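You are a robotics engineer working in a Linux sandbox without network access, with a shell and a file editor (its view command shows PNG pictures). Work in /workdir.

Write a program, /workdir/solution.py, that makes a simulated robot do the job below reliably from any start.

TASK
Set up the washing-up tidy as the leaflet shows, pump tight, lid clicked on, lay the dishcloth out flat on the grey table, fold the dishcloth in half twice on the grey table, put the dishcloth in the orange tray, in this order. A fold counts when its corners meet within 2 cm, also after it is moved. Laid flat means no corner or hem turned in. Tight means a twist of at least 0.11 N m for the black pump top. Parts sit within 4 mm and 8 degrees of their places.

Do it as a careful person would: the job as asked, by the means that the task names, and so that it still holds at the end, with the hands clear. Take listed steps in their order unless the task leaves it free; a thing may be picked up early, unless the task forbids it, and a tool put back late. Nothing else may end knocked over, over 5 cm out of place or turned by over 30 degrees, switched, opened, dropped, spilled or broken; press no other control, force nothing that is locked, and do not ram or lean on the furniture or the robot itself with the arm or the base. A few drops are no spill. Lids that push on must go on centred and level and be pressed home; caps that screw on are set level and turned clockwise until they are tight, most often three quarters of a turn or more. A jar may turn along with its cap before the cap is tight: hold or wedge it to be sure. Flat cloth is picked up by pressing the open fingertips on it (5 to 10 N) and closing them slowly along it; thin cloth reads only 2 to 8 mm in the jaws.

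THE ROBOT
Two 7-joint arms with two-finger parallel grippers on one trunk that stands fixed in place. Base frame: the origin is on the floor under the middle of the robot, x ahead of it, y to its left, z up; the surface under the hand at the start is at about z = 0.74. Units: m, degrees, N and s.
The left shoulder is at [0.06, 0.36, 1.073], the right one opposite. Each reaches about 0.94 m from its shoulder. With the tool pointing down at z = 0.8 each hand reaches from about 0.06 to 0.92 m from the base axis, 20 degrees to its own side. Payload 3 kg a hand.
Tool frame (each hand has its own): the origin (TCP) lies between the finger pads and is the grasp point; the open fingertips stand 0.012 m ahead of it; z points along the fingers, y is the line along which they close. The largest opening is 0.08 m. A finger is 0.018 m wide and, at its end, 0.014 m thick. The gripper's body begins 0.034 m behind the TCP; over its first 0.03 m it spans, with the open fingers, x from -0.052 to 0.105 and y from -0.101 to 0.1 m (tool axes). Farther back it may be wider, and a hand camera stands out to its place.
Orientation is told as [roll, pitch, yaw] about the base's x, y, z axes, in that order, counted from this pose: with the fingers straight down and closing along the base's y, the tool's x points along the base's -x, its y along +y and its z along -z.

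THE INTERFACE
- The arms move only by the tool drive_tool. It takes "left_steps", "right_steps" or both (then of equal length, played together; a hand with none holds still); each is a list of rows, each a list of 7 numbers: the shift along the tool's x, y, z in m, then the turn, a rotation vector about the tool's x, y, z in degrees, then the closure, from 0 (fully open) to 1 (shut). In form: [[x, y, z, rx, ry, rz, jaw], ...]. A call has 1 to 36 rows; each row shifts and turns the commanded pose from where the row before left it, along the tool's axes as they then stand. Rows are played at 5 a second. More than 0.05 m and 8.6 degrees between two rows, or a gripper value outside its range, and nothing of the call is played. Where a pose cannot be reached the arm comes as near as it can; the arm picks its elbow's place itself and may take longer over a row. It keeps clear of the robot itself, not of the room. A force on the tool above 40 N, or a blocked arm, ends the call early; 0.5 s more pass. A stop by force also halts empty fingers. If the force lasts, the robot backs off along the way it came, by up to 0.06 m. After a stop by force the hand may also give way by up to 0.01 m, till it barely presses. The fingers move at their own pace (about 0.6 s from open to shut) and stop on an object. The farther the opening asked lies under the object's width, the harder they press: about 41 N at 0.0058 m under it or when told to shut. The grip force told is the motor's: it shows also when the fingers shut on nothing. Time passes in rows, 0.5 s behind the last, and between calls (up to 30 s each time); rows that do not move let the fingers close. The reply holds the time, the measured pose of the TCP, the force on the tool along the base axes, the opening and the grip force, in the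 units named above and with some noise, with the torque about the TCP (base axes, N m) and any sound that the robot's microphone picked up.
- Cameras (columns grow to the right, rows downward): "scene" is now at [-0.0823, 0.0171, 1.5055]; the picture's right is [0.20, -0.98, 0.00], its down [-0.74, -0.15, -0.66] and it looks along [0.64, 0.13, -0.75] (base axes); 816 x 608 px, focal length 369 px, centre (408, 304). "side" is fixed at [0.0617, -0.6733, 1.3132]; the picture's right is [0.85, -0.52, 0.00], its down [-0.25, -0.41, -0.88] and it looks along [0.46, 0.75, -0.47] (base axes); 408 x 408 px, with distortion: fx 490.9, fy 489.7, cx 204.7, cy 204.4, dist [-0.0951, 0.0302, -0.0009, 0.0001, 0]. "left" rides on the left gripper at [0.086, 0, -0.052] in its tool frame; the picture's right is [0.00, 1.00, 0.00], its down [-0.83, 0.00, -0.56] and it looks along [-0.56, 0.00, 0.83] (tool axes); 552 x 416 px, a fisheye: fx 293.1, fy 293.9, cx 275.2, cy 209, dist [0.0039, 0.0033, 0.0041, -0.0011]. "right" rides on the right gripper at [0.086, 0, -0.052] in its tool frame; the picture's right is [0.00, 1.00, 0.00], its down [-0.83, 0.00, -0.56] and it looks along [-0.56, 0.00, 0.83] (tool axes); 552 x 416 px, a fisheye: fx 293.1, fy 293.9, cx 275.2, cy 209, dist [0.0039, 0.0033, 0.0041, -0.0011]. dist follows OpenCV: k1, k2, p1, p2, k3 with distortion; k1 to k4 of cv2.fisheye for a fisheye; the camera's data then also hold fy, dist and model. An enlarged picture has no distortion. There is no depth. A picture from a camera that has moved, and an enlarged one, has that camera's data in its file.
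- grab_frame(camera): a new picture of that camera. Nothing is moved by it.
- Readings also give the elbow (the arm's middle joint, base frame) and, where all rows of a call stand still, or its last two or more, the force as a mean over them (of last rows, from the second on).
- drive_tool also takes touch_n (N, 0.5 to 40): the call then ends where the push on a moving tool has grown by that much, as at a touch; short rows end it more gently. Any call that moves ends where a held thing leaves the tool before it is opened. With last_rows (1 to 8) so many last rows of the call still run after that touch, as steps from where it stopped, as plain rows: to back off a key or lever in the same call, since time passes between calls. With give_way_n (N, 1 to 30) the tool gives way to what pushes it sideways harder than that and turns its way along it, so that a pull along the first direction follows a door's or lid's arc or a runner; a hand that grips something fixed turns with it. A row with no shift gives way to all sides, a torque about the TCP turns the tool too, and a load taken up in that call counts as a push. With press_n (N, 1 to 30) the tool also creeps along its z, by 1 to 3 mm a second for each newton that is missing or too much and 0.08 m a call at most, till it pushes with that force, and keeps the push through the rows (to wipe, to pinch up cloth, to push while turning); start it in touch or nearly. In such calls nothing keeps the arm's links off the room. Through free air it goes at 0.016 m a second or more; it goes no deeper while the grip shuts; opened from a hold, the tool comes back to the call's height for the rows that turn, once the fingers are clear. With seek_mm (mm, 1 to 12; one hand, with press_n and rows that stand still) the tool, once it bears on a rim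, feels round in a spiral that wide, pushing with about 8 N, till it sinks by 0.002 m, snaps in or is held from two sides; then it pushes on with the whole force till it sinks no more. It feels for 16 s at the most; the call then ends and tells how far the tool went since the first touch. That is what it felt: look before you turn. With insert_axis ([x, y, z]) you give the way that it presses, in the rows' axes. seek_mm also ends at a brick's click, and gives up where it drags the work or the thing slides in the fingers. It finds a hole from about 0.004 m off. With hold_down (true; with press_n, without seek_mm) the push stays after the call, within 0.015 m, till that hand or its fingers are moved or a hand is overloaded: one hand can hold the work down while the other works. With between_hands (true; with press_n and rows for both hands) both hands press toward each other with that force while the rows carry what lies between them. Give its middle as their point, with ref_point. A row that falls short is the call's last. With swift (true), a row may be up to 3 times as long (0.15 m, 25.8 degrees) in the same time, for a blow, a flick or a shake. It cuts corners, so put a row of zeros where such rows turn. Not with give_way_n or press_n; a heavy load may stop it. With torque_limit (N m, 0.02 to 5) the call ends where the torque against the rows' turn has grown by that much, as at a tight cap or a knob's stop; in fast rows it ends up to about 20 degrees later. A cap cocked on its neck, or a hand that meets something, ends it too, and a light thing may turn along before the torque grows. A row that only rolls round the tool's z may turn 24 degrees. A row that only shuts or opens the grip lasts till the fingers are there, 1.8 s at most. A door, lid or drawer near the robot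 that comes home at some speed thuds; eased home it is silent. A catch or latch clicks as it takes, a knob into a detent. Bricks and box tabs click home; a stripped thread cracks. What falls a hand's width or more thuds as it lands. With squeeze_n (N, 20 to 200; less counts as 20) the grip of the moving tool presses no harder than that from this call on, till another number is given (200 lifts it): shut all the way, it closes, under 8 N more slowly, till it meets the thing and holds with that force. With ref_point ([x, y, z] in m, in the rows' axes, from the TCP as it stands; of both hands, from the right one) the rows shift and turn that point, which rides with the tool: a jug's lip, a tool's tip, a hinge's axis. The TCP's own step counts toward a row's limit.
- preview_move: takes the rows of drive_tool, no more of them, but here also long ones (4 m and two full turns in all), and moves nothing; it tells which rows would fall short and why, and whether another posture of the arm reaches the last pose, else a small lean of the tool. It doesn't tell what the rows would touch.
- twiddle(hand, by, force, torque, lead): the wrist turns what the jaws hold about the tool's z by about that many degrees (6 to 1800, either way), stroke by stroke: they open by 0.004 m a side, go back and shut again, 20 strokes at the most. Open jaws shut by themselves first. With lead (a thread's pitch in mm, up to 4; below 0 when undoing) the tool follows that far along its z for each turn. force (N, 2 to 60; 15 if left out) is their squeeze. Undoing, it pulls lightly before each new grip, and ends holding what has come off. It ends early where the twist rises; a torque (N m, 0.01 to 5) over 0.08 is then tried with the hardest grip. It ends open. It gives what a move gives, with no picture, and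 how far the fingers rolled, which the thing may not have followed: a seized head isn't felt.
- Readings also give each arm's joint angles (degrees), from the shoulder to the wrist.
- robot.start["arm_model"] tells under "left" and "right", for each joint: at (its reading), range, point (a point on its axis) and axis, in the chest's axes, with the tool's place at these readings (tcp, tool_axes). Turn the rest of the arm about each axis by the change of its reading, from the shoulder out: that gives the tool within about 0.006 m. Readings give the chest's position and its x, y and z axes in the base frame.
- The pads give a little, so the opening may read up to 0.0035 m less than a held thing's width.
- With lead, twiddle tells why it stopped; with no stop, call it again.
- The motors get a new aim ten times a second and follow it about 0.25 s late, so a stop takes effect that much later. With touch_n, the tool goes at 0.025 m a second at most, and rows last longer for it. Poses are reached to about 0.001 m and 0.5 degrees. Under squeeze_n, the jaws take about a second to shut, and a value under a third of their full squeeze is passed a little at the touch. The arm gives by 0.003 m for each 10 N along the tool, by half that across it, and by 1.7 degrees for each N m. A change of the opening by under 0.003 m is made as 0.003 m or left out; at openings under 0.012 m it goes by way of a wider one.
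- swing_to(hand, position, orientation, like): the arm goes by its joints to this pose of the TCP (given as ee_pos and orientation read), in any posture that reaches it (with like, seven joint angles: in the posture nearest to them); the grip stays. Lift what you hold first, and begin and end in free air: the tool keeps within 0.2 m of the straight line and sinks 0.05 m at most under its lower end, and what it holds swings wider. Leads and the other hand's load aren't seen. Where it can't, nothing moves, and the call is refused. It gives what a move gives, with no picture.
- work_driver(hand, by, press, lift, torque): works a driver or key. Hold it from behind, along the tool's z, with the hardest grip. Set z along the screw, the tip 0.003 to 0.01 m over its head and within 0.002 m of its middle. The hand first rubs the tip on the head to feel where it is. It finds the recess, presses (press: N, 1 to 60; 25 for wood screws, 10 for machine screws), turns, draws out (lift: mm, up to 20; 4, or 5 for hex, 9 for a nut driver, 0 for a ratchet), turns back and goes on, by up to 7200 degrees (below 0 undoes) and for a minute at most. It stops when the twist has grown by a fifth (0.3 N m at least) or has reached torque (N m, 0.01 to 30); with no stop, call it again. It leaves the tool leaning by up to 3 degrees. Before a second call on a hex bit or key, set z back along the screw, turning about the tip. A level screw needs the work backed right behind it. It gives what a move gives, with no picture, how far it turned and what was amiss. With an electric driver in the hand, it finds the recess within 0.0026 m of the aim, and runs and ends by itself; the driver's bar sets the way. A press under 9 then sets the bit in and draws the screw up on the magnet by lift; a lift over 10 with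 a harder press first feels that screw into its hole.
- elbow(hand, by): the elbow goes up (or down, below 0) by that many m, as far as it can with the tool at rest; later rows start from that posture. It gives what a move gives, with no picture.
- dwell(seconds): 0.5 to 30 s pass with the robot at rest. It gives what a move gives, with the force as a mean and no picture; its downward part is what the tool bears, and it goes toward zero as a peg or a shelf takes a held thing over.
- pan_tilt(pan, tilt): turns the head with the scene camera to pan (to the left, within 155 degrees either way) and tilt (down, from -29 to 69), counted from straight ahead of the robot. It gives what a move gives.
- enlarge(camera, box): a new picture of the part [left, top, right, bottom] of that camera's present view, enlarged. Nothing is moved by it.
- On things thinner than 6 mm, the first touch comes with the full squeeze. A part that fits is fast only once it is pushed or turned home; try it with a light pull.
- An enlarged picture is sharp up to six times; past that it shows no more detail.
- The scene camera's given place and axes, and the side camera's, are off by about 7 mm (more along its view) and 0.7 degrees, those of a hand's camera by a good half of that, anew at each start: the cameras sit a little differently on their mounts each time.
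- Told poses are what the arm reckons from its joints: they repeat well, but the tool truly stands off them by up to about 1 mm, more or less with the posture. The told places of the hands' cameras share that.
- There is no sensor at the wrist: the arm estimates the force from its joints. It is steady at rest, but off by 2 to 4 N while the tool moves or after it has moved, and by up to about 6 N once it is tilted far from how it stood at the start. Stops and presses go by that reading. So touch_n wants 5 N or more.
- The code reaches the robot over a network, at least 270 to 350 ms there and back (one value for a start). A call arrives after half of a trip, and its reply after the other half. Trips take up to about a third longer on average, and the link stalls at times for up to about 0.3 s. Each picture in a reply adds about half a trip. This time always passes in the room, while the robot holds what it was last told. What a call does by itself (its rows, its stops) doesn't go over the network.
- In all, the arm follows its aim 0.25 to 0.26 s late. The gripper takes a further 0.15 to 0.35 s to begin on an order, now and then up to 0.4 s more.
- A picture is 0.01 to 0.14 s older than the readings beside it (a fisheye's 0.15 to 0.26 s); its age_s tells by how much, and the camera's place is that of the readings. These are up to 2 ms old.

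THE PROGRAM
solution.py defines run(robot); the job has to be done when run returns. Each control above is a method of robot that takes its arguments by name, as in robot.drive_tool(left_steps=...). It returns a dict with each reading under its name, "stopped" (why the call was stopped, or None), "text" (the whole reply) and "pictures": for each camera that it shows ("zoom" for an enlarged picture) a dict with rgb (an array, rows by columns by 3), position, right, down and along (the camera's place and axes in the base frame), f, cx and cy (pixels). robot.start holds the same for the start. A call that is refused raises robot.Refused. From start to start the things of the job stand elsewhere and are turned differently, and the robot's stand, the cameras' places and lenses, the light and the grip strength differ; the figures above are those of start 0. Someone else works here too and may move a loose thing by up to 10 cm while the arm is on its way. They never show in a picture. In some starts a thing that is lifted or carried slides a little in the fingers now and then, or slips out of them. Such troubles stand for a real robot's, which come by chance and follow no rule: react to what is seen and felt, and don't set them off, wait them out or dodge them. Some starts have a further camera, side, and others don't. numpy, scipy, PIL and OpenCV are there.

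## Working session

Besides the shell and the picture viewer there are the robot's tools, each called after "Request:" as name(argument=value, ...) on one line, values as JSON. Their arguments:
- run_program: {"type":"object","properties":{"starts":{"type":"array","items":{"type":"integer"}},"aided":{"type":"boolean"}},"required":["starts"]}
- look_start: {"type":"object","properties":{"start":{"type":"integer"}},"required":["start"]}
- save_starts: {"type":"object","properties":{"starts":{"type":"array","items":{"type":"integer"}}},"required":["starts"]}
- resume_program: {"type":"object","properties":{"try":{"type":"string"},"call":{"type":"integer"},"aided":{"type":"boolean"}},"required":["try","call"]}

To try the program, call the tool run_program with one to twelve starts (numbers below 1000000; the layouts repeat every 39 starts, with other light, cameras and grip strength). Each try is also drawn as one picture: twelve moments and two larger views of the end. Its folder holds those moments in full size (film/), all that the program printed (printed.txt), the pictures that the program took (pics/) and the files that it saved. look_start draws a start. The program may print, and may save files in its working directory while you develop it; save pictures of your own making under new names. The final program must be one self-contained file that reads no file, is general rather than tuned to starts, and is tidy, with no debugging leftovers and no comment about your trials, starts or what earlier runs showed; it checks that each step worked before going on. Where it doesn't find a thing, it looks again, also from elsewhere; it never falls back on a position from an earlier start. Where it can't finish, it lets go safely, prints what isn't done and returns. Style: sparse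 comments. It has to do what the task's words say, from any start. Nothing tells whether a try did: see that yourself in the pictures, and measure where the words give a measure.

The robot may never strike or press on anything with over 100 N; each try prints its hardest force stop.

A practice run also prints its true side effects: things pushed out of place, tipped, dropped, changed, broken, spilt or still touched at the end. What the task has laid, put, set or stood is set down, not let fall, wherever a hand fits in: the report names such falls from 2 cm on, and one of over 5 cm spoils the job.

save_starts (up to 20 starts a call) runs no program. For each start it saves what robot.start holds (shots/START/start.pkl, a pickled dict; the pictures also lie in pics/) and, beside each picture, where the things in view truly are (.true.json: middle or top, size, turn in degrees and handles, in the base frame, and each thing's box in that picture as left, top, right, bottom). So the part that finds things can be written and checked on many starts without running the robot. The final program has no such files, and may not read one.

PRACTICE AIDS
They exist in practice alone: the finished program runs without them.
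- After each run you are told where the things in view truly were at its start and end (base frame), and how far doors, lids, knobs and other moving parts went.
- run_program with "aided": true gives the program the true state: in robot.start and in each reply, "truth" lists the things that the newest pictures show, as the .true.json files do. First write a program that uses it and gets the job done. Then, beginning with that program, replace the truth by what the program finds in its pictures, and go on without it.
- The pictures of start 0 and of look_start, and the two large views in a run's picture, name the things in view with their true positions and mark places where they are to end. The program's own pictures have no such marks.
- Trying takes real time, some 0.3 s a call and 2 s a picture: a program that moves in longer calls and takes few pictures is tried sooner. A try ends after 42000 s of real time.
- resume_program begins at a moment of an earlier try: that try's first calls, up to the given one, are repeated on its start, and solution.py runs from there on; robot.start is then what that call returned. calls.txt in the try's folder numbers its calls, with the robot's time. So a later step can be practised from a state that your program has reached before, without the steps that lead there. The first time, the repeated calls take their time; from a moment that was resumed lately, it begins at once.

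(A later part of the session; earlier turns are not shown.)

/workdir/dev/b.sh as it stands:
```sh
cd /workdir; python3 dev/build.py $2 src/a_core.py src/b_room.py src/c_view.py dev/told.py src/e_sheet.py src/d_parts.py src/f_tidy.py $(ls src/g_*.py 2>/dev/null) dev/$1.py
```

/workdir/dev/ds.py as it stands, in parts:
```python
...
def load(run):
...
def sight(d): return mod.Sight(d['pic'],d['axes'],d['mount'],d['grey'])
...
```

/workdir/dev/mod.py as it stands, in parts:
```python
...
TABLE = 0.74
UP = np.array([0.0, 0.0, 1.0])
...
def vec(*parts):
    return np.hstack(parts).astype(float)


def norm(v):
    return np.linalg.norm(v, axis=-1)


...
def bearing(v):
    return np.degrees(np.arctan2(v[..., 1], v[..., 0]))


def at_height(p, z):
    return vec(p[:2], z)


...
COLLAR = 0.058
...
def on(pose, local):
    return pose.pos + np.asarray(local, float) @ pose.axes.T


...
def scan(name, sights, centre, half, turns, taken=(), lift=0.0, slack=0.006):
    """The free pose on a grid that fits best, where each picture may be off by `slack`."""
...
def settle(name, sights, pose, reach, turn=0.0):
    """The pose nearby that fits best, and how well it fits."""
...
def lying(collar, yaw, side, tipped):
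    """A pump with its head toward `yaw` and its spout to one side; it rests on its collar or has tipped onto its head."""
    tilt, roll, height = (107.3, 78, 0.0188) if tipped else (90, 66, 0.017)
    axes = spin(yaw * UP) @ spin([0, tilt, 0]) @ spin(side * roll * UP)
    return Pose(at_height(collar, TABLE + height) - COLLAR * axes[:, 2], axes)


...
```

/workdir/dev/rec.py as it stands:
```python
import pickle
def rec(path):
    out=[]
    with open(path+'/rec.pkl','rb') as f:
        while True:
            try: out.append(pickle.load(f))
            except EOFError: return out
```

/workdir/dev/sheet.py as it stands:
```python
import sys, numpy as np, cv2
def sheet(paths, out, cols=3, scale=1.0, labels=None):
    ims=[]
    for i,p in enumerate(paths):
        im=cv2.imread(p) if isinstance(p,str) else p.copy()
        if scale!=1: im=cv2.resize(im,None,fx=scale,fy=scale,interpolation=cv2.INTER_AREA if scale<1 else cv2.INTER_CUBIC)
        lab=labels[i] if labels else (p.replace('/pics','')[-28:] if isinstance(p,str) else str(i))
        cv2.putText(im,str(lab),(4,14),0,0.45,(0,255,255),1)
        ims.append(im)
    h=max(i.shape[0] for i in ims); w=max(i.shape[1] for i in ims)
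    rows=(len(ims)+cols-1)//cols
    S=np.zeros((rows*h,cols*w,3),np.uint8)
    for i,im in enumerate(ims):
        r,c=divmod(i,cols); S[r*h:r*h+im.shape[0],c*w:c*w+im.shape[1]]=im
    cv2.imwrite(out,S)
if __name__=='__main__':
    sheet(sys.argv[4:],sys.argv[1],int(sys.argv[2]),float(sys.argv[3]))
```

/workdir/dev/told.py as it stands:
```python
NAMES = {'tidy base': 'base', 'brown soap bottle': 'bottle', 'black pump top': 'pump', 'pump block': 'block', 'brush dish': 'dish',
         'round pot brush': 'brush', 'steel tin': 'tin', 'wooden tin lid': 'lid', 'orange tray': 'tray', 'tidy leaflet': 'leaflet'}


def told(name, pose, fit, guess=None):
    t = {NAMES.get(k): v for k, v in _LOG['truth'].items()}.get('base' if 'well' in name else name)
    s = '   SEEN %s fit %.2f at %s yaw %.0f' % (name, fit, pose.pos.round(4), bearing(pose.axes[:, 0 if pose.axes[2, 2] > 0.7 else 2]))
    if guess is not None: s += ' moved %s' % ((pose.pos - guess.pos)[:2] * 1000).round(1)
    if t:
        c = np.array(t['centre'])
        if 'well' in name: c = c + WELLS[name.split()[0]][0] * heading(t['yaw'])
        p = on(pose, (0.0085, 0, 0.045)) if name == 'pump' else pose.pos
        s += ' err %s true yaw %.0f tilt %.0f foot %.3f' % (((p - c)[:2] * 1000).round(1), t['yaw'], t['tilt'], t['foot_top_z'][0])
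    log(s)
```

```bash
cd /workdir; for s in 39 40 45 48 49 50 55; do echo == $s; grep -E "stroke|twist|spout" runs/027_start$s/log.txt | cut -c1-100 | tail -n 24 | grep -vE "PLAN" | awk '{printf "%s |", $0} END {print ""}' | sed 's/   stroke late//g; s/turn //g; s/force /F/g; s/twist /T/g' | cut -c1-900; done; cat dev/tw2.py
```

```text
== 39
 0 90 F8 T0.23 z 0.8524 | 0 90 F5 T0.12 z 0.8508 | 0 90 F6 T0.15 z 0.8507 | 0 90 F4 T0.24 z 0.8508 | 0 90 F5 T0.27 z 0.8513 | 0 90 F15 T0.27 z 0.8514 | 0 90 F16 T0.16 z 0.8519 | 0 45 F22 T0.18 z 0.8517 | 0 45 F-1 T0.09 z 0.8522 |   T0.09 | 0 45 F22 T0.25 z 0.8509 | 0 45 F1 T0.11 z 0.8524 |   T0.14 |   spout off -107 | 0 90 F-1 T0.10 z 0.8523 | 0 90 F-2 T0.29 z 0.8522 | 0 72 F0 T0.10 z 0.8522 |   spout off -9 | 0 90 F0 T0.20 z 0.8529 | 0 90 F-1 T0.07 z 0.8526 | 0 90 F-0 T0.17 z 0.8532 | 0 80 F-2 T0.25 z 0.8533 |   spout off 18 | 0 18 F2 T0.16 z 0.8542 |
== 40
 0 90 F8 T0.14 z 0.8509 | 0 90 F7 T0.00 z 0.8512 | 0 90 F17 T0.09 z 0.8506 | 0 90 F15 T0.06 z 0.8507 | 0 45 F23 T0.11 z 0.8504 | 0 45 F-0 T0.02 z 0.8518 |   T0.09 | 0 45 F28 T0.15 z 0.8500 | 0 45 F4 T0.06 z 0.8533 |   T0.10 | 0 45 F32 T0.22 z 0.8521 | 0 45 F1 T-0.01 z 0.8524 |   T0.23 |   spout off -69 | 0 90 F2 T-0.01 z 0.8526 | 0 90 F1 T0.12 z 0.8524 | 0 90 F2 T-0.09 z 0.8535 | 0 20 F1 T0.04 z 0.8527 |   spout off -50 | 0 90 F1 T-0.11 z 0.8523 | 0 90 F0 T-0.19 z 0.8527 | 0 90 F1 T-0.01 z 0.8530 | 0 40 F0 T0.09 z 0.8528 |   spout off -1 |
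== 45
 0 90 F7 T-0.02 z 0.8506 | 0 90 F9 T0.03 z 0.8505 | 0 90 F8 T0.15 z 0.8515 | 0 90 F8 T0.10 z 0.8511 | 0 90 F8 T0.07 z 0.8512 | 0 90 F17 T0.09 z 0.8503 | 0 90 F16 T0.20 z 0.8512 | 0 45 F20 T0.20 z 0.8503 | 0 45 F1 T0.01 z 0.8522 |   T0.19 |   spout off 11 | 0 10 F1 T0.10 z 0.8522 |   spout off -1 |
== 48
 0 90 F9 T-0.05 z 0.8519 | 0 90 F5 T0.00 z 0.8502 | 0 90 F7 T0.18 z 0.8510 | 0 90 F5 T0.09 z 0.8508 | 0 90 F7 T-0.05 z 0.8513 | 0 90 F14 T0.13 z 0.8509 | 0 90 F14 T0.05 z 0.8514 | 0 45 F21 T0.04 z 0.8521 | 0 45 F4 T0.01 z 0.8526 |   T0.03 | 0 45 F21 T0.19 z 0.8519 | 0 45 F1 T-0.03 z 0.8521 |   T0.22 |   spout off -3 |
== 49
 0 90 F8 T-0.02 z 0.8508 | 0 90 F7 T-0.01 z 0.8508 | 0 90 F9 T-0.01 z 0.8519 | 0 90 F7 T-0.02 z 0.8511 | 0 90 F8 T-0.02 z 0.8512 | 0 90 F14 T0.21 z 0.8503 | 0 90 F16 T0.16 z 0.8505 | 0 45 F20 T0.06 z 0.8500 | 0 45 F2 T-0.07 z 0.8518 |   T0.12 |   spout off 66 | 0 65 F1 T0.08 z 0.8525 |   spout off -8 | 0 90 F3 T0.01 z 0.8531 | 0 90 F1 T-0.03 z 0.8528 | 0 90 F1 T0.15 z 0.8530 | 0 82 F1 T-0.03 z 0.8531 |   spout off 5 |
== 50
 0 90 F6 T-0.13 z 0.8504 | 0 90 F6 T-0.07 z 0.8497 | 0 90 F8 T-0.09 z 0.8505 | 0 90 F6 T-0.20 z 0.8505 | 0 90 F6 T-0.10 z 0.8509 | 0 90 F19 T0.11 z 0.8507 | 0 90 F16 T0.09 z 0.8513 | 0 45 F26 T0.11 z 0.8512 | 0 45 F-0 T-0.07 z 0.8516 |   T0.18 |   spout off 67 | 0 68 F-1 T-0.03 z 0.8518 |   spout off -6 |
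== 55
 0 90 F6 T0.06 z 0.8503 | 0 90 F4 T-0.11 z 0.8504 | 0 90 F5 T-0.06 z 0.8508 | 0 90 F6 T-0.06 z 0.8508 | 0 90 F6 T-0.04 z 0.8513 | 0 90 F12 T0.07 z 0.8505 | 0 90 F15 T-0.11 z 0.8508 | 0 45 F18 T0.08 z 0.8499 | 0 45 F0 T-0.03 z 0.8521 |   T0.11 | 0 45 F19 T0.03 z 0.8500 | 0 45 F3 T-0.03 z 0.8529 |   T0.06 | 0 45 F18 T-0.06 z 0.8499 | 0 45 F-0 T-0.10 z 0.8523 |   T0.04 |   spout off 37 | 0 38 F2 T-0.19 z 0.8531 |   spout off -4 |
import sys,glob,re,numpy as np
np.set_printoptions(precision=2,suppress=True,linewidth=220)
P=[]
for run in sorted(glob.glob('/workdir/runs/%s_start*'%sys.argv[1])):
    L=open(run+'/log.txt').read().split('\n'); S=[]
    for i,l in enumerate(L):
        if 'stroke late' in l and 'turn 45' in l:
            rows=[re.search(r' o\[(.*?)\] F\[(.*?)\] T\[(.*?)\]',x) for x in L[i-6:i]]
            if all(rows): S.append(np.array([[float(v) for g in r.groups() for v in g.split(',')] for r in rows]))
    for a,b in zip(S[::2],S[1::2]):
        d=a-b; P.append((d[:,5].mean(),d[:,8].mean(),int(run[-2:])))
        print(run[-2:],'tilt %.0f dF %.0f dT %.2f'%(np.hypot(*a[0,:2]),d[:,5].mean(),d[:,8].mean()),a[:,8],b[:,8],'Fxy',d[:,3:5].mean(0))
P=np.array(P); print('ratio',P[:,1].sum()/P[:,0].sum(), 'sd',np.std(P[:,1]-P[:,0]*P[:,1].sum()/P[:,0].sum()))
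```

```bash
cd /workdir; grep -n -B14 -A12 -m1 "   twist" runs/027_start40/log.txt | cut -c1-170; grep -n -B32 -m1 "   twist" runs/027_start48/log.txt | cut -c1-170
```

```text
144-  #98 t215.7 drive[1]  L[0.6256,0.4043,0.8504] o[0.2,0.1,-127.0] F[-3.5,2.5,23.4] T[-0.06,0.32,0.05] g0.0329  
145-  #99 t216.8 drive[1]  L[0.6258,0.4044,0.8504] o[0.3,0.4,-134.5] F[-3.0,3.2,22.8] T[-0.06,0.18,0.17] g0.0329  
146-   stroke late 0 turn 45 force 23 twist 0.11 z 0.8504
147-  #100 t218.8 drive[2]  L[0.6238,0.4029,0.8514] o[0.0,0.0,-135.1] F[0.7,1.0,1.5] T[-0.09,0.18,-0.08] g0.0799  
148-  #101 t221.1 drive[7]  L[0.6242,0.4027,0.8516] o[0.1,-0.2,-89.9] F[1.0,-1.0,1.1] T[-0.19,0.11,0.02] g0.0799  
149-  #102 t222.7 drive[1]  L[0.6242,0.4028,0.8517] o[0.2,-0.2,-89.9] F[1.2,-0.9,1.0] T[-0.2,0.11,0.0] g0.0326  
150-  #103 t224.1 drive[3]  L[0.6243,0.4029,0.8519] o[0.2,0.0,-97.7] F[0.0,-1.3,1.6] T[-0.12,0.0,0.2] g0.0326  
151-  #104 t225.2 drive[1]  L[0.6244,0.4027,0.8519] o[0.2,0.0,-105.0] F[-0.2,0.6,0.5] T[-0.19,0.15,0.18] g0.0326  
152-  #105 t226.2 drive[1]  L[0.6238,0.4024,0.8519] o[0.2,0.1,-112.4] F[0.8,0.5,1.6] T[-0.21,0.31,0.02] g0.0326  
153-  #106 t227.3 drive[1]  L[0.6238,0.4028,0.8518] o[0.2,0.1,-120.1] F[1.2,0.3,0.3] T[-0.2,0.14,0.06] g0.0326  
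154-  #107 t228.3 drive[1]  L[0.624,0.4027,0.8518] o[0.2,0.1,-127.4] F[-0.6,0.6,1.1] T[-0.38,0.01,-0.14] g0.0326  
155-  #108 t229.3 drive[1]  L[0.6237,0.4031,0.8518] o[0.1,0.0,-135.2] F[-0.1,0.4,-0.2] T[-0.26,-0.04,-0.17] g0.0326  
156-   stroke late 0 turn 45 force -0 twist 0.02 z 0.8518
157-  #109 t231.2 drive[2]  L[0.6237,0.4031,0.8518] o[0.1,0.0,-135.1] F[0.0,0.5,-0.2] T[-0.26,-0.01,-0.17] g0.0799  
158:   twist 0.09
159-  #110 t233.5 drive[7]  L[0.6234,0.4029,0.8518] o[0.1,0.2,-90.0] F[-0.5,0.0,0.7] T[-0.14,0.07,0.01] g0.0799  
160-  #111 t235.4 drive[1]  L[0.6233,0.4031,0.8518] o[0.1,0.2,-90.0] F[-0.9,0.3,0.5] T[-0.08,0.03,0.03] g0.0329  
161-  #112 t236.8 drive[3]  L[0.6258,0.4037,0.8501] o[0.2,0.2,-97.0] F[-5.1,0.8,26.4] T[-0.04,0.52,0.34] g0.0329  
162-  #113 t237.8 drive[1]  L[0.6258,0.4035,0.8501] o[0.1,0.2,-104.3] F[-6.1,1.8,26.3] T[-0.14,0.16,0.07] g0.0329  
163-  #114 t238.9 drive[1]  L[0.6259,0.4037,0.85] o[0.1,0.3,-111.9] F[-6.5,1.2,26.4] T[-0.03,0.14,0.1] g0.0329  
164-  #115 t239.9 drive[1]  L[0.6256,0.404,0.85] o[0.4,0.3,-119.4] F[-4.9,1.8,25.1] T[-0.12,0.3,0.2] g0.0329  
165-  #116 t241.1 drive[1]  L[0.6261,0.4035,0.8501] o[0.0,0.2,-127.1] F[-5.4,0.8,25.8] T[0.03,0.3,0.11] g0.0329  
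166-  #117 t242.1 drive[1]  L[0.6262,0.4034,0.85] o[-0.1,0.5,-134.7] F[-4.9,0.7,27.6] T[-0.01,0.4,0.11] g0.0329  
167-   stroke late 0 turn 45 force 28 twist 0.15 z 0.8500
168-  #118 t244.2 drive[2]  L[0.6236,0.4032,0.8522] o[0.0,0.2,-134.8] F[0.4,0.5,-0.3] T[-0.18,0.26,-0.07] g0.0796  
169-  #119 t246.4 drive[7]  L[0.6239,0.403,0.8519] o[0.1,0.0,-90.0] F[0.2,1.3,1.2] T[-0.42,0.14,-0.06] g0.0796  
170-  #120 t248.3 drive[1]  L[0.6239,0.4031,0.8523] o[0.1,0.0,-90.1] F[-0.4,1.2,1.5] T[-0.38,0.11,-0.07] g0.0347  
169-   stroke late 0 turn 90 force 7 twist -0.05 z 0.8513
170-  #116 t273.5 drive[2]  L[0.8101,0.2928,0.8516] o[-0.2,-0.2,-49.9] F[-0.4,0.3,-0.6] T[-0.03,-0.13,0.07] g0.0800  
171-  #117 t276.8 drive[12]  L[0.8104,0.2923,0.8529] o[-0.2,-0.1,40.0] F[0.4,-0.1,1.6] T[0.06,-0.06,-0.12] g0.0800  
172-  #118 t278.3 drive[1]  L[0.8101,0.2926,0.8518] o[-0.1,0.0,39.9] F[-0.2,0.3,1.1] T[0.03,-0.14,-0.13] g0.0326  
173-  #119 t281.8 drive[13]  L[0.8112,0.2928,0.8509] o[-0.1,-0.2,-49.8] F[-4.4,1.7,13.8] T[-0.28,0.15,0.13] g0.0326  
174-   stroke late 0 turn 90 force 14 twist 0.13 z 0.8509
175-  #120 t283.8 drive[2]  L[0.8105,0.2921,0.8518] o[0.1,0.0,-49.9] F[0.8,0.0,-0.1] T[-0.03,-0.08,0.03] g0.0800  
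176-  #121 t287.0 drive[12]  L[0.8106,0.2926,0.8522] o[-0.2,-0.2,40.2] F[0.5,-0.5,1.2] T[-0.04,0.08,-0.04] g0.0800  
177-  #122 t288.9 drive[1]  L[0.8105,0.2929,0.852] o[-0.2,-0.2,40.1] F[0.9,-0.3,0.8] T[-0.04,0.09,-0.03] g0.0326  
178-  #123 t292.3 drive[13]  L[0.8116,0.2927,0.8514] o[0.0,-0.3,-49.6] F[-2.8,0.6,14.3] T[-0.19,0.08,0.05] g0.0326  
179-   stroke late 0 turn 90 force 14 twist 0.05 z 0.8514
180-  #124 t294.4 drive[2]  L[0.8102,0.2924,0.8516] o[0.1,0.0,-50.1] F[-0.3,-1.2,0.8] T[0.07,-0.19,-0.03] g0.0800  
181-  #125 t297.7 drive[12]  L[0.8101,0.2929,0.8526] o[-0.2,0.0,39.9] F[-0.4,0.6,1.9] T[-0.07,-0.24,-0.04] g0.0800  
182-  #126 t299.5 drive[1]  L[0.81,0.2929,0.8521] o[-0.2,0.0,39.8] F[0.4,1.3,1.5] T[-0.16,-0.18,-0.02] g0.0326  
183-  #127 t301.0 drive[3]  L[0.8118,0.2934,0.852] o[-0.2,-0.5,32.9] F[-6.4,2.6,21.7] T[0.07,0.05,0.09] g0.0326  
184-  #128 t302.1 drive[1]  L[0.8119,0.2934,0.852] o[-0.2,-0.5,25.5] F[-5.0,1.1,19.9] T[0.17,0.0,-0.02] g0.0326  
185-  #129 t303.1 drive[1]  L[0.8119,0.2935,0.852] o[-0.2,-0.5,17.8] F[-5.3,2.1,21.2] T[0.02,0.05,0.0] g0.0326  
186-  #130 t304.2 drive[1]  L[0.8119,0.2935,0.8521] o[0.0,-0.6,10.5] F[-4.7,2.6,21.3] T[0.14,0.04,0.08] g0.0326  
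187-  #131 t305.3 drive[1]  L[0.8121,0.2935,0.852] o[-0.1,-0.7,3.0] F[-5.0,2.0,19.6] T[-0.1,-0.19,0.01] g0.0326  
188-  #132 t306.3 drive[1]  L[0.8122,0.2932,0.8521] o[0.0,-0.7,-4.3] F[-5.5,2.4,21.0] T[-0.12,0.05,0.05] g0.0326  
189-   stroke late 0 turn 45 force 21 twist 0.04 z 0.8521
190-  #133 t308.4 drive[2]  L[0.8103,0.2926,0.852] o[0.0,0.2,-4.9] F[0.5,0.0,0.8] T[-0.01,-0.06,0.0] g0.0800  
191-  #134 t310.7 drive[7]  L[0.8102,0.2925,0.8518] o[0.0,-0.1,40.3] F[-0.2,0.5,1.5] T[-0.32,0.0,-0.01] g0.0800  
192-  #135 t312.9 drive[1]  L[0.8103,0.2923,0.8517] o[-0.1,-0.1,40.2] F[0.5,0.2,0.8] T[-0.34,0.09,-0.06] g0.0355  
193-  #136 t314.4 drive[3]  L[0.8105,0.2925,0.8521] o[-0.2,-0.1,32.7] F[-0.4,-0.5,0.2] T[-0.02,-0.05,0.11] g0.0352  
194-  #137 t315.5 drive[1]  L[0.8104,0.2916,0.8525] o[-0.2,-0.2,25.1] F[0.4,-2.0,1.6] T[-0.18,-0.05,0.06] g0.0349  
195-  #138 t316.6 drive[1]  L[0.8105,0.2921,0.8525] o[-0.3,-0.1,17.6] F[-0.2,-0.6,1.8] T[-0.22,-0.15,0.1] g0.0349  
196-  #139 t317.6 drive[1]  L[0.8099,0.2915,0.8526] o[-0.2,-0.1,10.1] F[-2.0,0.1,2.6] T[-0.4,-0.23,-0.15] g0.0349  
197-  #140 t318.7 drive[1]  L[0.8099,0.2921,0.8525] o[-0.4,0.2,2.6] F[0.3,-1.9,2.9] T[-0.22,0.05,-0.08] g0.0349  
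198-  #141 t319.8 drive[1]  L[0.8089,0.2918,0.8526] o[-0.5,0.1,-4.9] F[-1.8,-1.0,4.2] T[-0.38,0.09,-0.01] g0.0349  
199-   stroke late 0 turn 45 force 4 twist 0.01 z 0.8526
200-  #142 t321.9 drive[2]  L[0.8104,0.2924,0.8525] o[-0.2,-0.2,-4.9] F[0.4,0.2,-0.4] T[-0.06,0.04,-0.06] g0.0800  
201:   twist 0.03
```

```bash
cd /workdir; cat dev/ds.py dev/v9.py; sed -n 1,60p dev/v10.py
```

```text
"""Pictures of a run with hand axes, mount and truth."""
import sys,glob,json,re; sys.path.insert(0,'/workdir/dev')
import numpy as np, cv2, mod
from mod import *
from rec import rec
from told import NAMES
def load(run):
    R=rec(run); files=[f for f in sorted(glob.glob(run+'/pics/*.png')) if not f.split('/')[-1].startswith('000')]
    m=re.search(r'mount \[([^\]]*)\]',open(run+'/log.txt').read()); mount=np.array(m.group(1).split(),float)/np.repeat([1000,1],3) if m else np.zeros(6)
    out=[]; T={}; axes=None; k=0; grey=None
    for i,(c,a,r) in enumerate(R):
        for t in r.get('truth') or []: T={**T,NAMES.get(t['name'],t['name']):t}
        if 'left_orientation' in r: axes=tool_axes(*r['left_orientation'][::-1]); pos=np.array(r['left_ee_pos']); gap=r['left_finger_gap']
        if c in('enlarge','grab_frame'):
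            if k>=len(files): break
            f=files[k]; k+=1; p=json.load(open(f[:-3]+'json')); p['rgb']=cv2.imread(f)[...,::-1]
            if grey is None:
                v=View(p); grey=np.median(v.sample(ground_grid(vec(0.58,0.22,TABLE),0.12,0.005),shades(v.rgb)),(0,1))
            out.append(dict(n=i+1,file=f,pic=p,axes=axes,pos=pos,gap=gap,mount=mount,grey=grey,T=T,wide=c=='grab_frame',fresh={NAMES.get(t['name'],t['name']) for t in r.get('truth') or []}))
    return out
def sight(d): return mod.Sight(d['pic'],d['axes'],d['mount'],d['grey'])
def crop(d,point,half=0.06,size=220,image=None):
    v=View(d['pic'],d['axes'],d['mount']); c=v.project(np.array(point,float)); r=half*v.focal[0]/norm(point-v.pos)
    M=np.array([[size/2/r,0,size/2-c[0]*size/2/r],[0,size/2/r,size/2-c[1]*size/2/r]])
    im=np.ascontiguousarray(d['pic']['rgb'][...,::-1]) if image is None else image
    return cv2.warpAffine(im,M,(size,size),flags=cv2.INTER_CUBIC),M
if __name__=='__main__':
    from sheet import sheet
    ims=[];L=[]
    for run in sorted(glob.glob('/workdir/runs/026_start*')):
        D=load(run); print(run,len(D),D[0]['pic'].keys() if run.endswith('39') else '',D[0]['T']['pump'] if run.endswith('39') else '')
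        c=0
        for d in D:
            t=d['T'].get('pump')
            if not t or 'pump' not in d['fresh']: continue
            if (d['wide'] and norm(d['pos']-t['centre'])<.16 and c<4): ims.append(crop(d,np.array(t['centre']))[0]); L.append('%s #%d t%.0f'%(run[-2:],d['n'],t['tilt'])); c+=1
    sheet(ims,'/workdir/dev/v/a.png',7,1,L)
"""Pump search in the survey pictures of run 026."""
from ds import *
import time
from sheet import sheet
mod.told=lambda *a:None
ims=[];L=[]
for run in sorted(glob.glob('/workdir/runs/026_start*'))[int(sys.argv[1])::2]:
    D=load(run); groups=[];cur=[]
    for d in D[1:]:
        if d['wide'] or (cur and d['n']-cur[-1]['n']>5): 
            cur=[]
        if not d['wide']:
            cur.append(d)
            if len(cur)==3: groups.append(cur); cur=[]
    last=None;cnt=0
    for g in groups:
        T=g[-1]['T']; t=T['pump']
        if abs(T['bottle']['tilt'])>10 or (t['tilt']<80 and norm(np.subtract(t['centre'],T['block']['centre'])[:2])>.02): continue
        if last==t['centre'] : continue
        last=t['centre']
        tb=T['grey table']['top']; front,wall=tb[0]-.357,tb[1]+.459
        taken=[half_space(vec(front,0,0),vec(1,0,0)),half_space(vec(0,wall,0),vec(0,-1,0))]
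        P={k:upright(at_height(np.array(T[k]['centre']),TABLE),T[k]['yaw']) for k in('base','bottle','dish','tin','lid','block','brush')}
        for k,p in P.items(): taken+=solids_of(k,p)
        S=[sight(d) for d in g]; t0=time.time()
        G=Eyes.pump_guesses(S,vec(front+.23,wall-.24,TABLE),taken,P['block'])
        F=[settle('pump',S,x,0.008,20) for x in G]; k=int(np.argmax([f[1] for f in F])); p,fit=F[k]
        print(run[-2:],g[0]['n'],'fit %.2f'%fit,'k',k,np.round([f[1] for f in F[:4]],2),'stand %.2f'%max(f[1] for f in F[4:]),'err',((on(p,(.0085,0,.045))-t['centre'])*1000).round(1),'tilt %.0f/%.0f'%(np.degrees(np.arccos(p.axes[2,2])),t['tilt']),'yaw %.0f/%.0f'%(bearing(p.axes[:,2 if k<4 else 0]),t['yaw']),'%.1fs'%(time.time()-t0))
from ds import *
from sheet import sheet
mod.told=lambda *a:None
def true_pump(t,side=1):
    c=np.array(t['centre'])
    if t['tilt']<20: return upright(c-.0085*heading(t['yaw']-90)-.045*UP,t['yaw']-90)
    y=t['yaw']-90+62.6*(t['tilt']>100); p=lying(c,y,1,t['tilt']>100); d=c-on(p,(.0085,0,.045)); return Pose(p.pos+d*(1,1,0),p.axes)
def draw(d,name,poses,centre,half=.055,size=300):
    im,M=crop(d,centre,half,size); im=np.clip(im*1.6,0,255).astype(np.uint8); v=View(d['pic'],d['axes'],d['mount'])
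    for p,col in zip(poses,((0,255,0),(0,0,255))):
        for foot,axis,r,l,w in mod.SHAPES[name]:
            for x in v.project(mod.outline(v.pos,(p.pos+p.axes@foot)[None],(p.axes@axis)[None],r,0,l)[0]): cv2.circle(im,tuple((M@np.r_[x,1]).round().astype(int).tolist()),1,col,-1)
    return im
if __name__=='__main__':
  ims=[];L=[]
  for s,ns in ((47,(9,11,13,15,17,66)),(52,(5,7,9,45,65)),(42,(38,58)),(49,(5,7,9,21,38)),(40,(38,52,58)),(55,(38,)),(48,(32,64))):
    D={d['n']:d for d in load('/workdir/runs/026_start%d'%s)}
    for n in ns:
        if n not in D: continue
        d=D[n]; t=d['T']['pump']; p0=true_pump(t); S=[sight(d)]
        p,fit=settle('pump',S,p0,.008,20); ims.append(draw(d,'pump',[p0,p],np.array(t['centre']))); L.append('%d#%d %.2f %s %.0f'%(s,n,fit,((on(p,COLLAR*UP)-on(p0,COLLAR*UP))[:2]*1000).round(1),norm(spin_of(p.axes@p0.axes.T))))
  sheet(ims,'v/a.png',6,1,L)
```

```bash
cd /workdir; sh dev/b.sh r_asm mod; cd dev; sed -i "s#runs/026_start\*'))\[int#runs/027_start*'))[int#" v9.py; (timeout 400 python3 v9.py 0 > /tmp/a0 2>&1 & timeout 400 python3 v9.py 1 > /tmp/a1 2>&1; wait); cat /tmp/a0 /tmp/a1 | cut -c1-170
cat > v24.py <<'E'
"""Lying pump: state from the hover picture."""
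from ds import *
from v10 import true_pump
for run in sorted(glob.glob('/workdir/runs/02[67]_start*')):
    for d in load(run):
        t=d['T'].get('pump')
        if not t or 'pump' not in d['fresh'] or not d['wide'] or t['tilt']<80 or norm(d['pos']-t['centre'])>.12 or d['gap']<0.02: continue
        if norm(d['pos']-t['centre'])<0.05: continue
        S=[sight(d)]; best=None
        rough=scan('pump',S,at_height(np.array(t['centre']),TABLE),0.05,[lying(vec(0,0,0),yaw,side,False).axes for yaw in range(0,360,15) for side in (1,-1)],[],0.017,0.002)
        G=[lying(on(rough,COLLAR*UP),bearing(rough.axes[:,2]),side,tp) for side in (1,-1) for tp in (False,True)]
        F=[settle('pump',S,x,0.008,20) for x in G]; k=int(np.argmax([f[1] for f in F])); p=F[k][0]
        print(run[-11:],d['n'],np.round([f[1] for f in F],2),'tilt %.0f/%.0f'%(np.degrees(np.arccos(p.axes[2,2])),t['tilt']),'err',((on(p,(.0085,0,.045))-t['centre'])*1000).round(1))
E
timeout 500 python3 v24.py | cut -c1-150
```

```text
39 5 fit 1.84 k 0 [1.84 1.53 1.54 1.31] stand 0.23 err [ 0.2 -1.3 -0.5] tilt 90/90 yaw -155/-64 5.8s
42 5 fit 1.89 k 0 [1.89 1.48 1.61 1.28] stand 0.13 err [ 1.1 -1.2 -0.5] tilt 90/90 yaw 139/-131 5.7s
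42 50 fit 1.84 k 0 [1.84 1.54 1.55 1.37] stand 0.14 err [ 0.1  1.  -0.5] tilt 90/90 yaw 59/150 5.8s
45 5 fit 1.73 k 0 [1.73 1.31 1.44 1.2 ] stand 0.19 err [-0.7  0.2 -0.5] tilt 90/90 yaw 6/96 5.6s
45 56 fit 1.55 k 0 [1.55 1.33 1.26 1.1 ] stand 0.20 err [-0.9 -0.7 -0.5] tilt 90/90 yaw -91/-2 5.6s
48 5 fit 1.61 k 1 [1.07 1.61 0.92 1.27] stand 0.07 err [-0.3  1.4 -0. ] tilt 107/107 yaw -3/25 5.5s
48 50 fit 1.81 k 0 [1.81 1.42 1.49 1.11] stand 0.07 err [ 0.5 -0.7 -0.5] tilt 90/90 yaw -0/89 5.6s
50 5 fit 1.76 k 0 [1.76 1.48 1.42 1.25] stand 0.10 err [ 2.   2.3 -0.5] tilt 90/90 yaw -128/-38 5.7s
52 5 fit 1.72 k 0 [1.72 1.54 1.46 1.32] stand 0.13 err [ 2.4  0.3 -0.5] tilt 90/90 yaw 68/158 5.6s
52 69 fit 1.79 k 0 [1.79 1.4  1.47 1.08] stand 0.17 err [ 2.  -1.3 -0.5] tilt 90/90 yaw 1/90 5.6s
/workdir/dev/v9.py:28: RuntimeWarning: invalid value encountered in arccos
  print(run[-2:],g[0]['n'],'fit %.2f'%fit,'k',k,np.round([f[1] for f in F[:4]],2),'stand %.2f'%max(f[1] for f in F[4:]),'err',((on(p,(.0085,0,.045))-t['centre'])*1000).ro
40 5 fit 1.74 k 0 [1.74 1.55 1.5  1.35] stand 0.21 err [-0.6 -0.8 -0.5] tilt 90/90 yaw 35/125 5.8s
43 5 fit 1.85 k 0 [1.85 1.41 1.51 1.16] stand 0.29 err [-1.   0.7 -0.5] tilt 90/90 yaw 105/-164 5.8s
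43 50 fit 1.46 k 1 [1.37 1.46 1.07 1.2 ] stand 0.06 err [ 0.1 -0.3 -0. ] tilt 107/108 yaw 36/65 5.8s
43 75 fit 1.40 k 1 [1.32 1.4  1.03 1.12] stand 0.07 err [ 0.1 -0.1 -0. ] tilt 107/107 yaw 36/65 5.6s
43 100 fit 1.44 k 1 [1.32 1.44 1.04 1.16] stand 0.08 err [ 0.1 -0.  -0. ] tilt 107/107 yaw 37/66 5.7s
47 5 fit 1.97 k 0 [1.97 1.72 1.6  1.38] stand 0.17 err [-0.5 -2.4 -0.5] tilt 90/90 yaw -100/-11 5.7s
49 5 fit 1.10 k 9 [0.82 0.83 0.81 0.83] stand 1.10 err [2.4 0.2 0. ] tilt nan/0 yaw -158/-66 5.7s
51 5 fit 1.66 k 0 [1.66 1.31 1.39 1.24] stand 0.11 err [-2.8  1.  -0.5] tilt 90/90 yaw 42/133 5.8s
51 50 fit 1.77 k 0 [1.77 1.42 1.42 1.14] stand 0.11 err [-3.5 -0.7 -0.5] tilt 90/90 yaw -62/27 5.6s
55 5 fit 1.69 k 1 [1.39 1.69 1.18 1.45] stand 0.16 err [-0.4 -0.5 -0. ] tilt 107/107 yaw -81/-52 5.6s
55 41 fit 1.71 k 1 [1.46 1.71 1.27 1.48] stand 0.16 err [-1.4  0.  -0. ] tilt 107/107 yaw -86/-56 5.7s
55 61 fit 1.97 k 0 [1.97 1.82 1.61 1.49] stand 0.11 err [-2.1 -0.3 -0.5] tilt 90/90 yaw -121/-31 6.0s
026_start40 38 [2.02 1.89 1.71 1.57] tilt 90/90 err [ 0.8 -0.1 -0.5]
026_start42 38 [2.09 1.85 1.82 1.56] tilt 90/90 err [ 0.8  0.4 -0.5]
026_start42 58 [1.94 1.85 1.64 1.55] tilt 90/90 err [ 0.7  0.9 -0.5]
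026_start45 55 [2.09 1.82 1.66 1.44] tilt 90/90 err [-0.4 -3.4 -0.5]
026_start47 66 [2.22 2.03 1.8  1.62] tilt 90/90 err [-1.7 -0.4 -0.5]
026_start48 32 [1.6  1.82 1.41 1.46] tilt 107/107 err [ 1.3  1.2 -0. ]
026_start48 64 [1.6  1.69 1.36 1.37] tilt 107/107 err [ 0.6  0.3 -0. ]
026_start50 38 [2.16 1.98 1.78 1.61] tilt 90/90 err [-1.  -3.  -0.5]
026_start51 38 [1.95 1.83 1.65 1.55] tilt 90/90 err [-0.3 -1.2 -0.5]
026_start51 74 [2.14 1.97 1.74 1.57] tilt 90/90 err [-0.5 -1.  -0.5]
026_start52 45 [1.85 1.59 1.49 1.4 ] tilt 90/90 err [ 0.2 -1.2 -0.5]
026_start52 65 [2.04 1.83 1.71 1.51] tilt 90/90 err [ 2.8 -0.7 -0.5]
026_start55 38 [1.65 1.92 1.57 1.6 ] tilt 107/107 err [ 0.2 -0.8 -0. ]
027_start39 32 [2.05 1.4  1.7  1.43] tilt 90/90 err [ 1.2 -2.7 -0.5]
027_start39 48 [2.09 1.91 1.74 1.58] tilt 90/90 err [-0.3 -1.5 -0.5]
027_start40 44 [2.03 1.88 1.71 1.56] tilt 90/90 err [ 1.4  0.2 -0.5]
027_start42 38 [2.09 1.89 1.79 1.63] tilt 90/90 err [ 0.6 -0.3 -0.5]
027_start42 58 [1.96 1.88 1.65 1.57] tilt 90/90 err [ 0.6 -0.3 -0.5]
027_start43 38 [1.26 1.27 1.21 1.16] tilt 107/90 err [-44.6  40.9   7. ]
027_start43 58 [1.71 1.93 1.4  1.57] tilt 107/108 err [ 0.6 -0.7 -0. ]
027_start43 83 [1.75 1.94 1.4  1.57] tilt 107/107 err [ 0.5 -0.7 -0. ]
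027_start43 108 [1.62 1.82 1.33 1.5 ] tilt 107/107 err [ 0.5 -0.5 -0. ]
027_start45 44 [2.06 1.79 1.66 1.46] tilt 90/90 err [-0.1 -2.9 -0.5]
027_start45 64 [2.14 2.03 1.73 1.6 ] tilt 90/90 err [-0.7 -1.5 -0.5]
027_start47 49 [2.21 2.02 1.78 1.6 ] tilt 90/90 err [-1.2 -0.2 -0.5]
027_start48 38 [1.55 1.94 1.43 1.53] tilt 107/107 err [ 1.7  0.8 -0. ]
027_start48 58 [2.06 1.9  1.71 1.57] tilt 90/90 err [ 1.6 -0.2 -0.5]
027_start50 44 [2.16 1.98 1.78 1.62] tilt 90/90 err [-0.8 -1.8 -0.5]
027_start51 38 [1.93 1.82 1.64 1.55] tilt 90/90 err [ 0.4 -2.  -0.5]
027_start51 58 [2.12 1.99 1.72 1.59] tilt 90/90 err [-0.9 -1.9 -0.5]
027_start52 57 [1.83 1.55 1.49 1.22] tilt 90/90 err [ 0.9 -0.3 -0.5]
027_start52 77 [2.07 1.88 1.73 1.54] tilt 90/90 err [ 2.5 -0.1 -0.5]
027_start55 32 [1.55 1.91 1.48 1.56] tilt 107/107 err [ 0.7 -0.1 -0. ]
027_start55 49 [1.59 1.75 1.42 1.45] tilt 107/107 err [-2.5 -0.9 -0. ]
027_start55 69 [2.17 2.05 1.75 1.64] tilt 90/90 err [-0.5 -1.2 -0.5]
```

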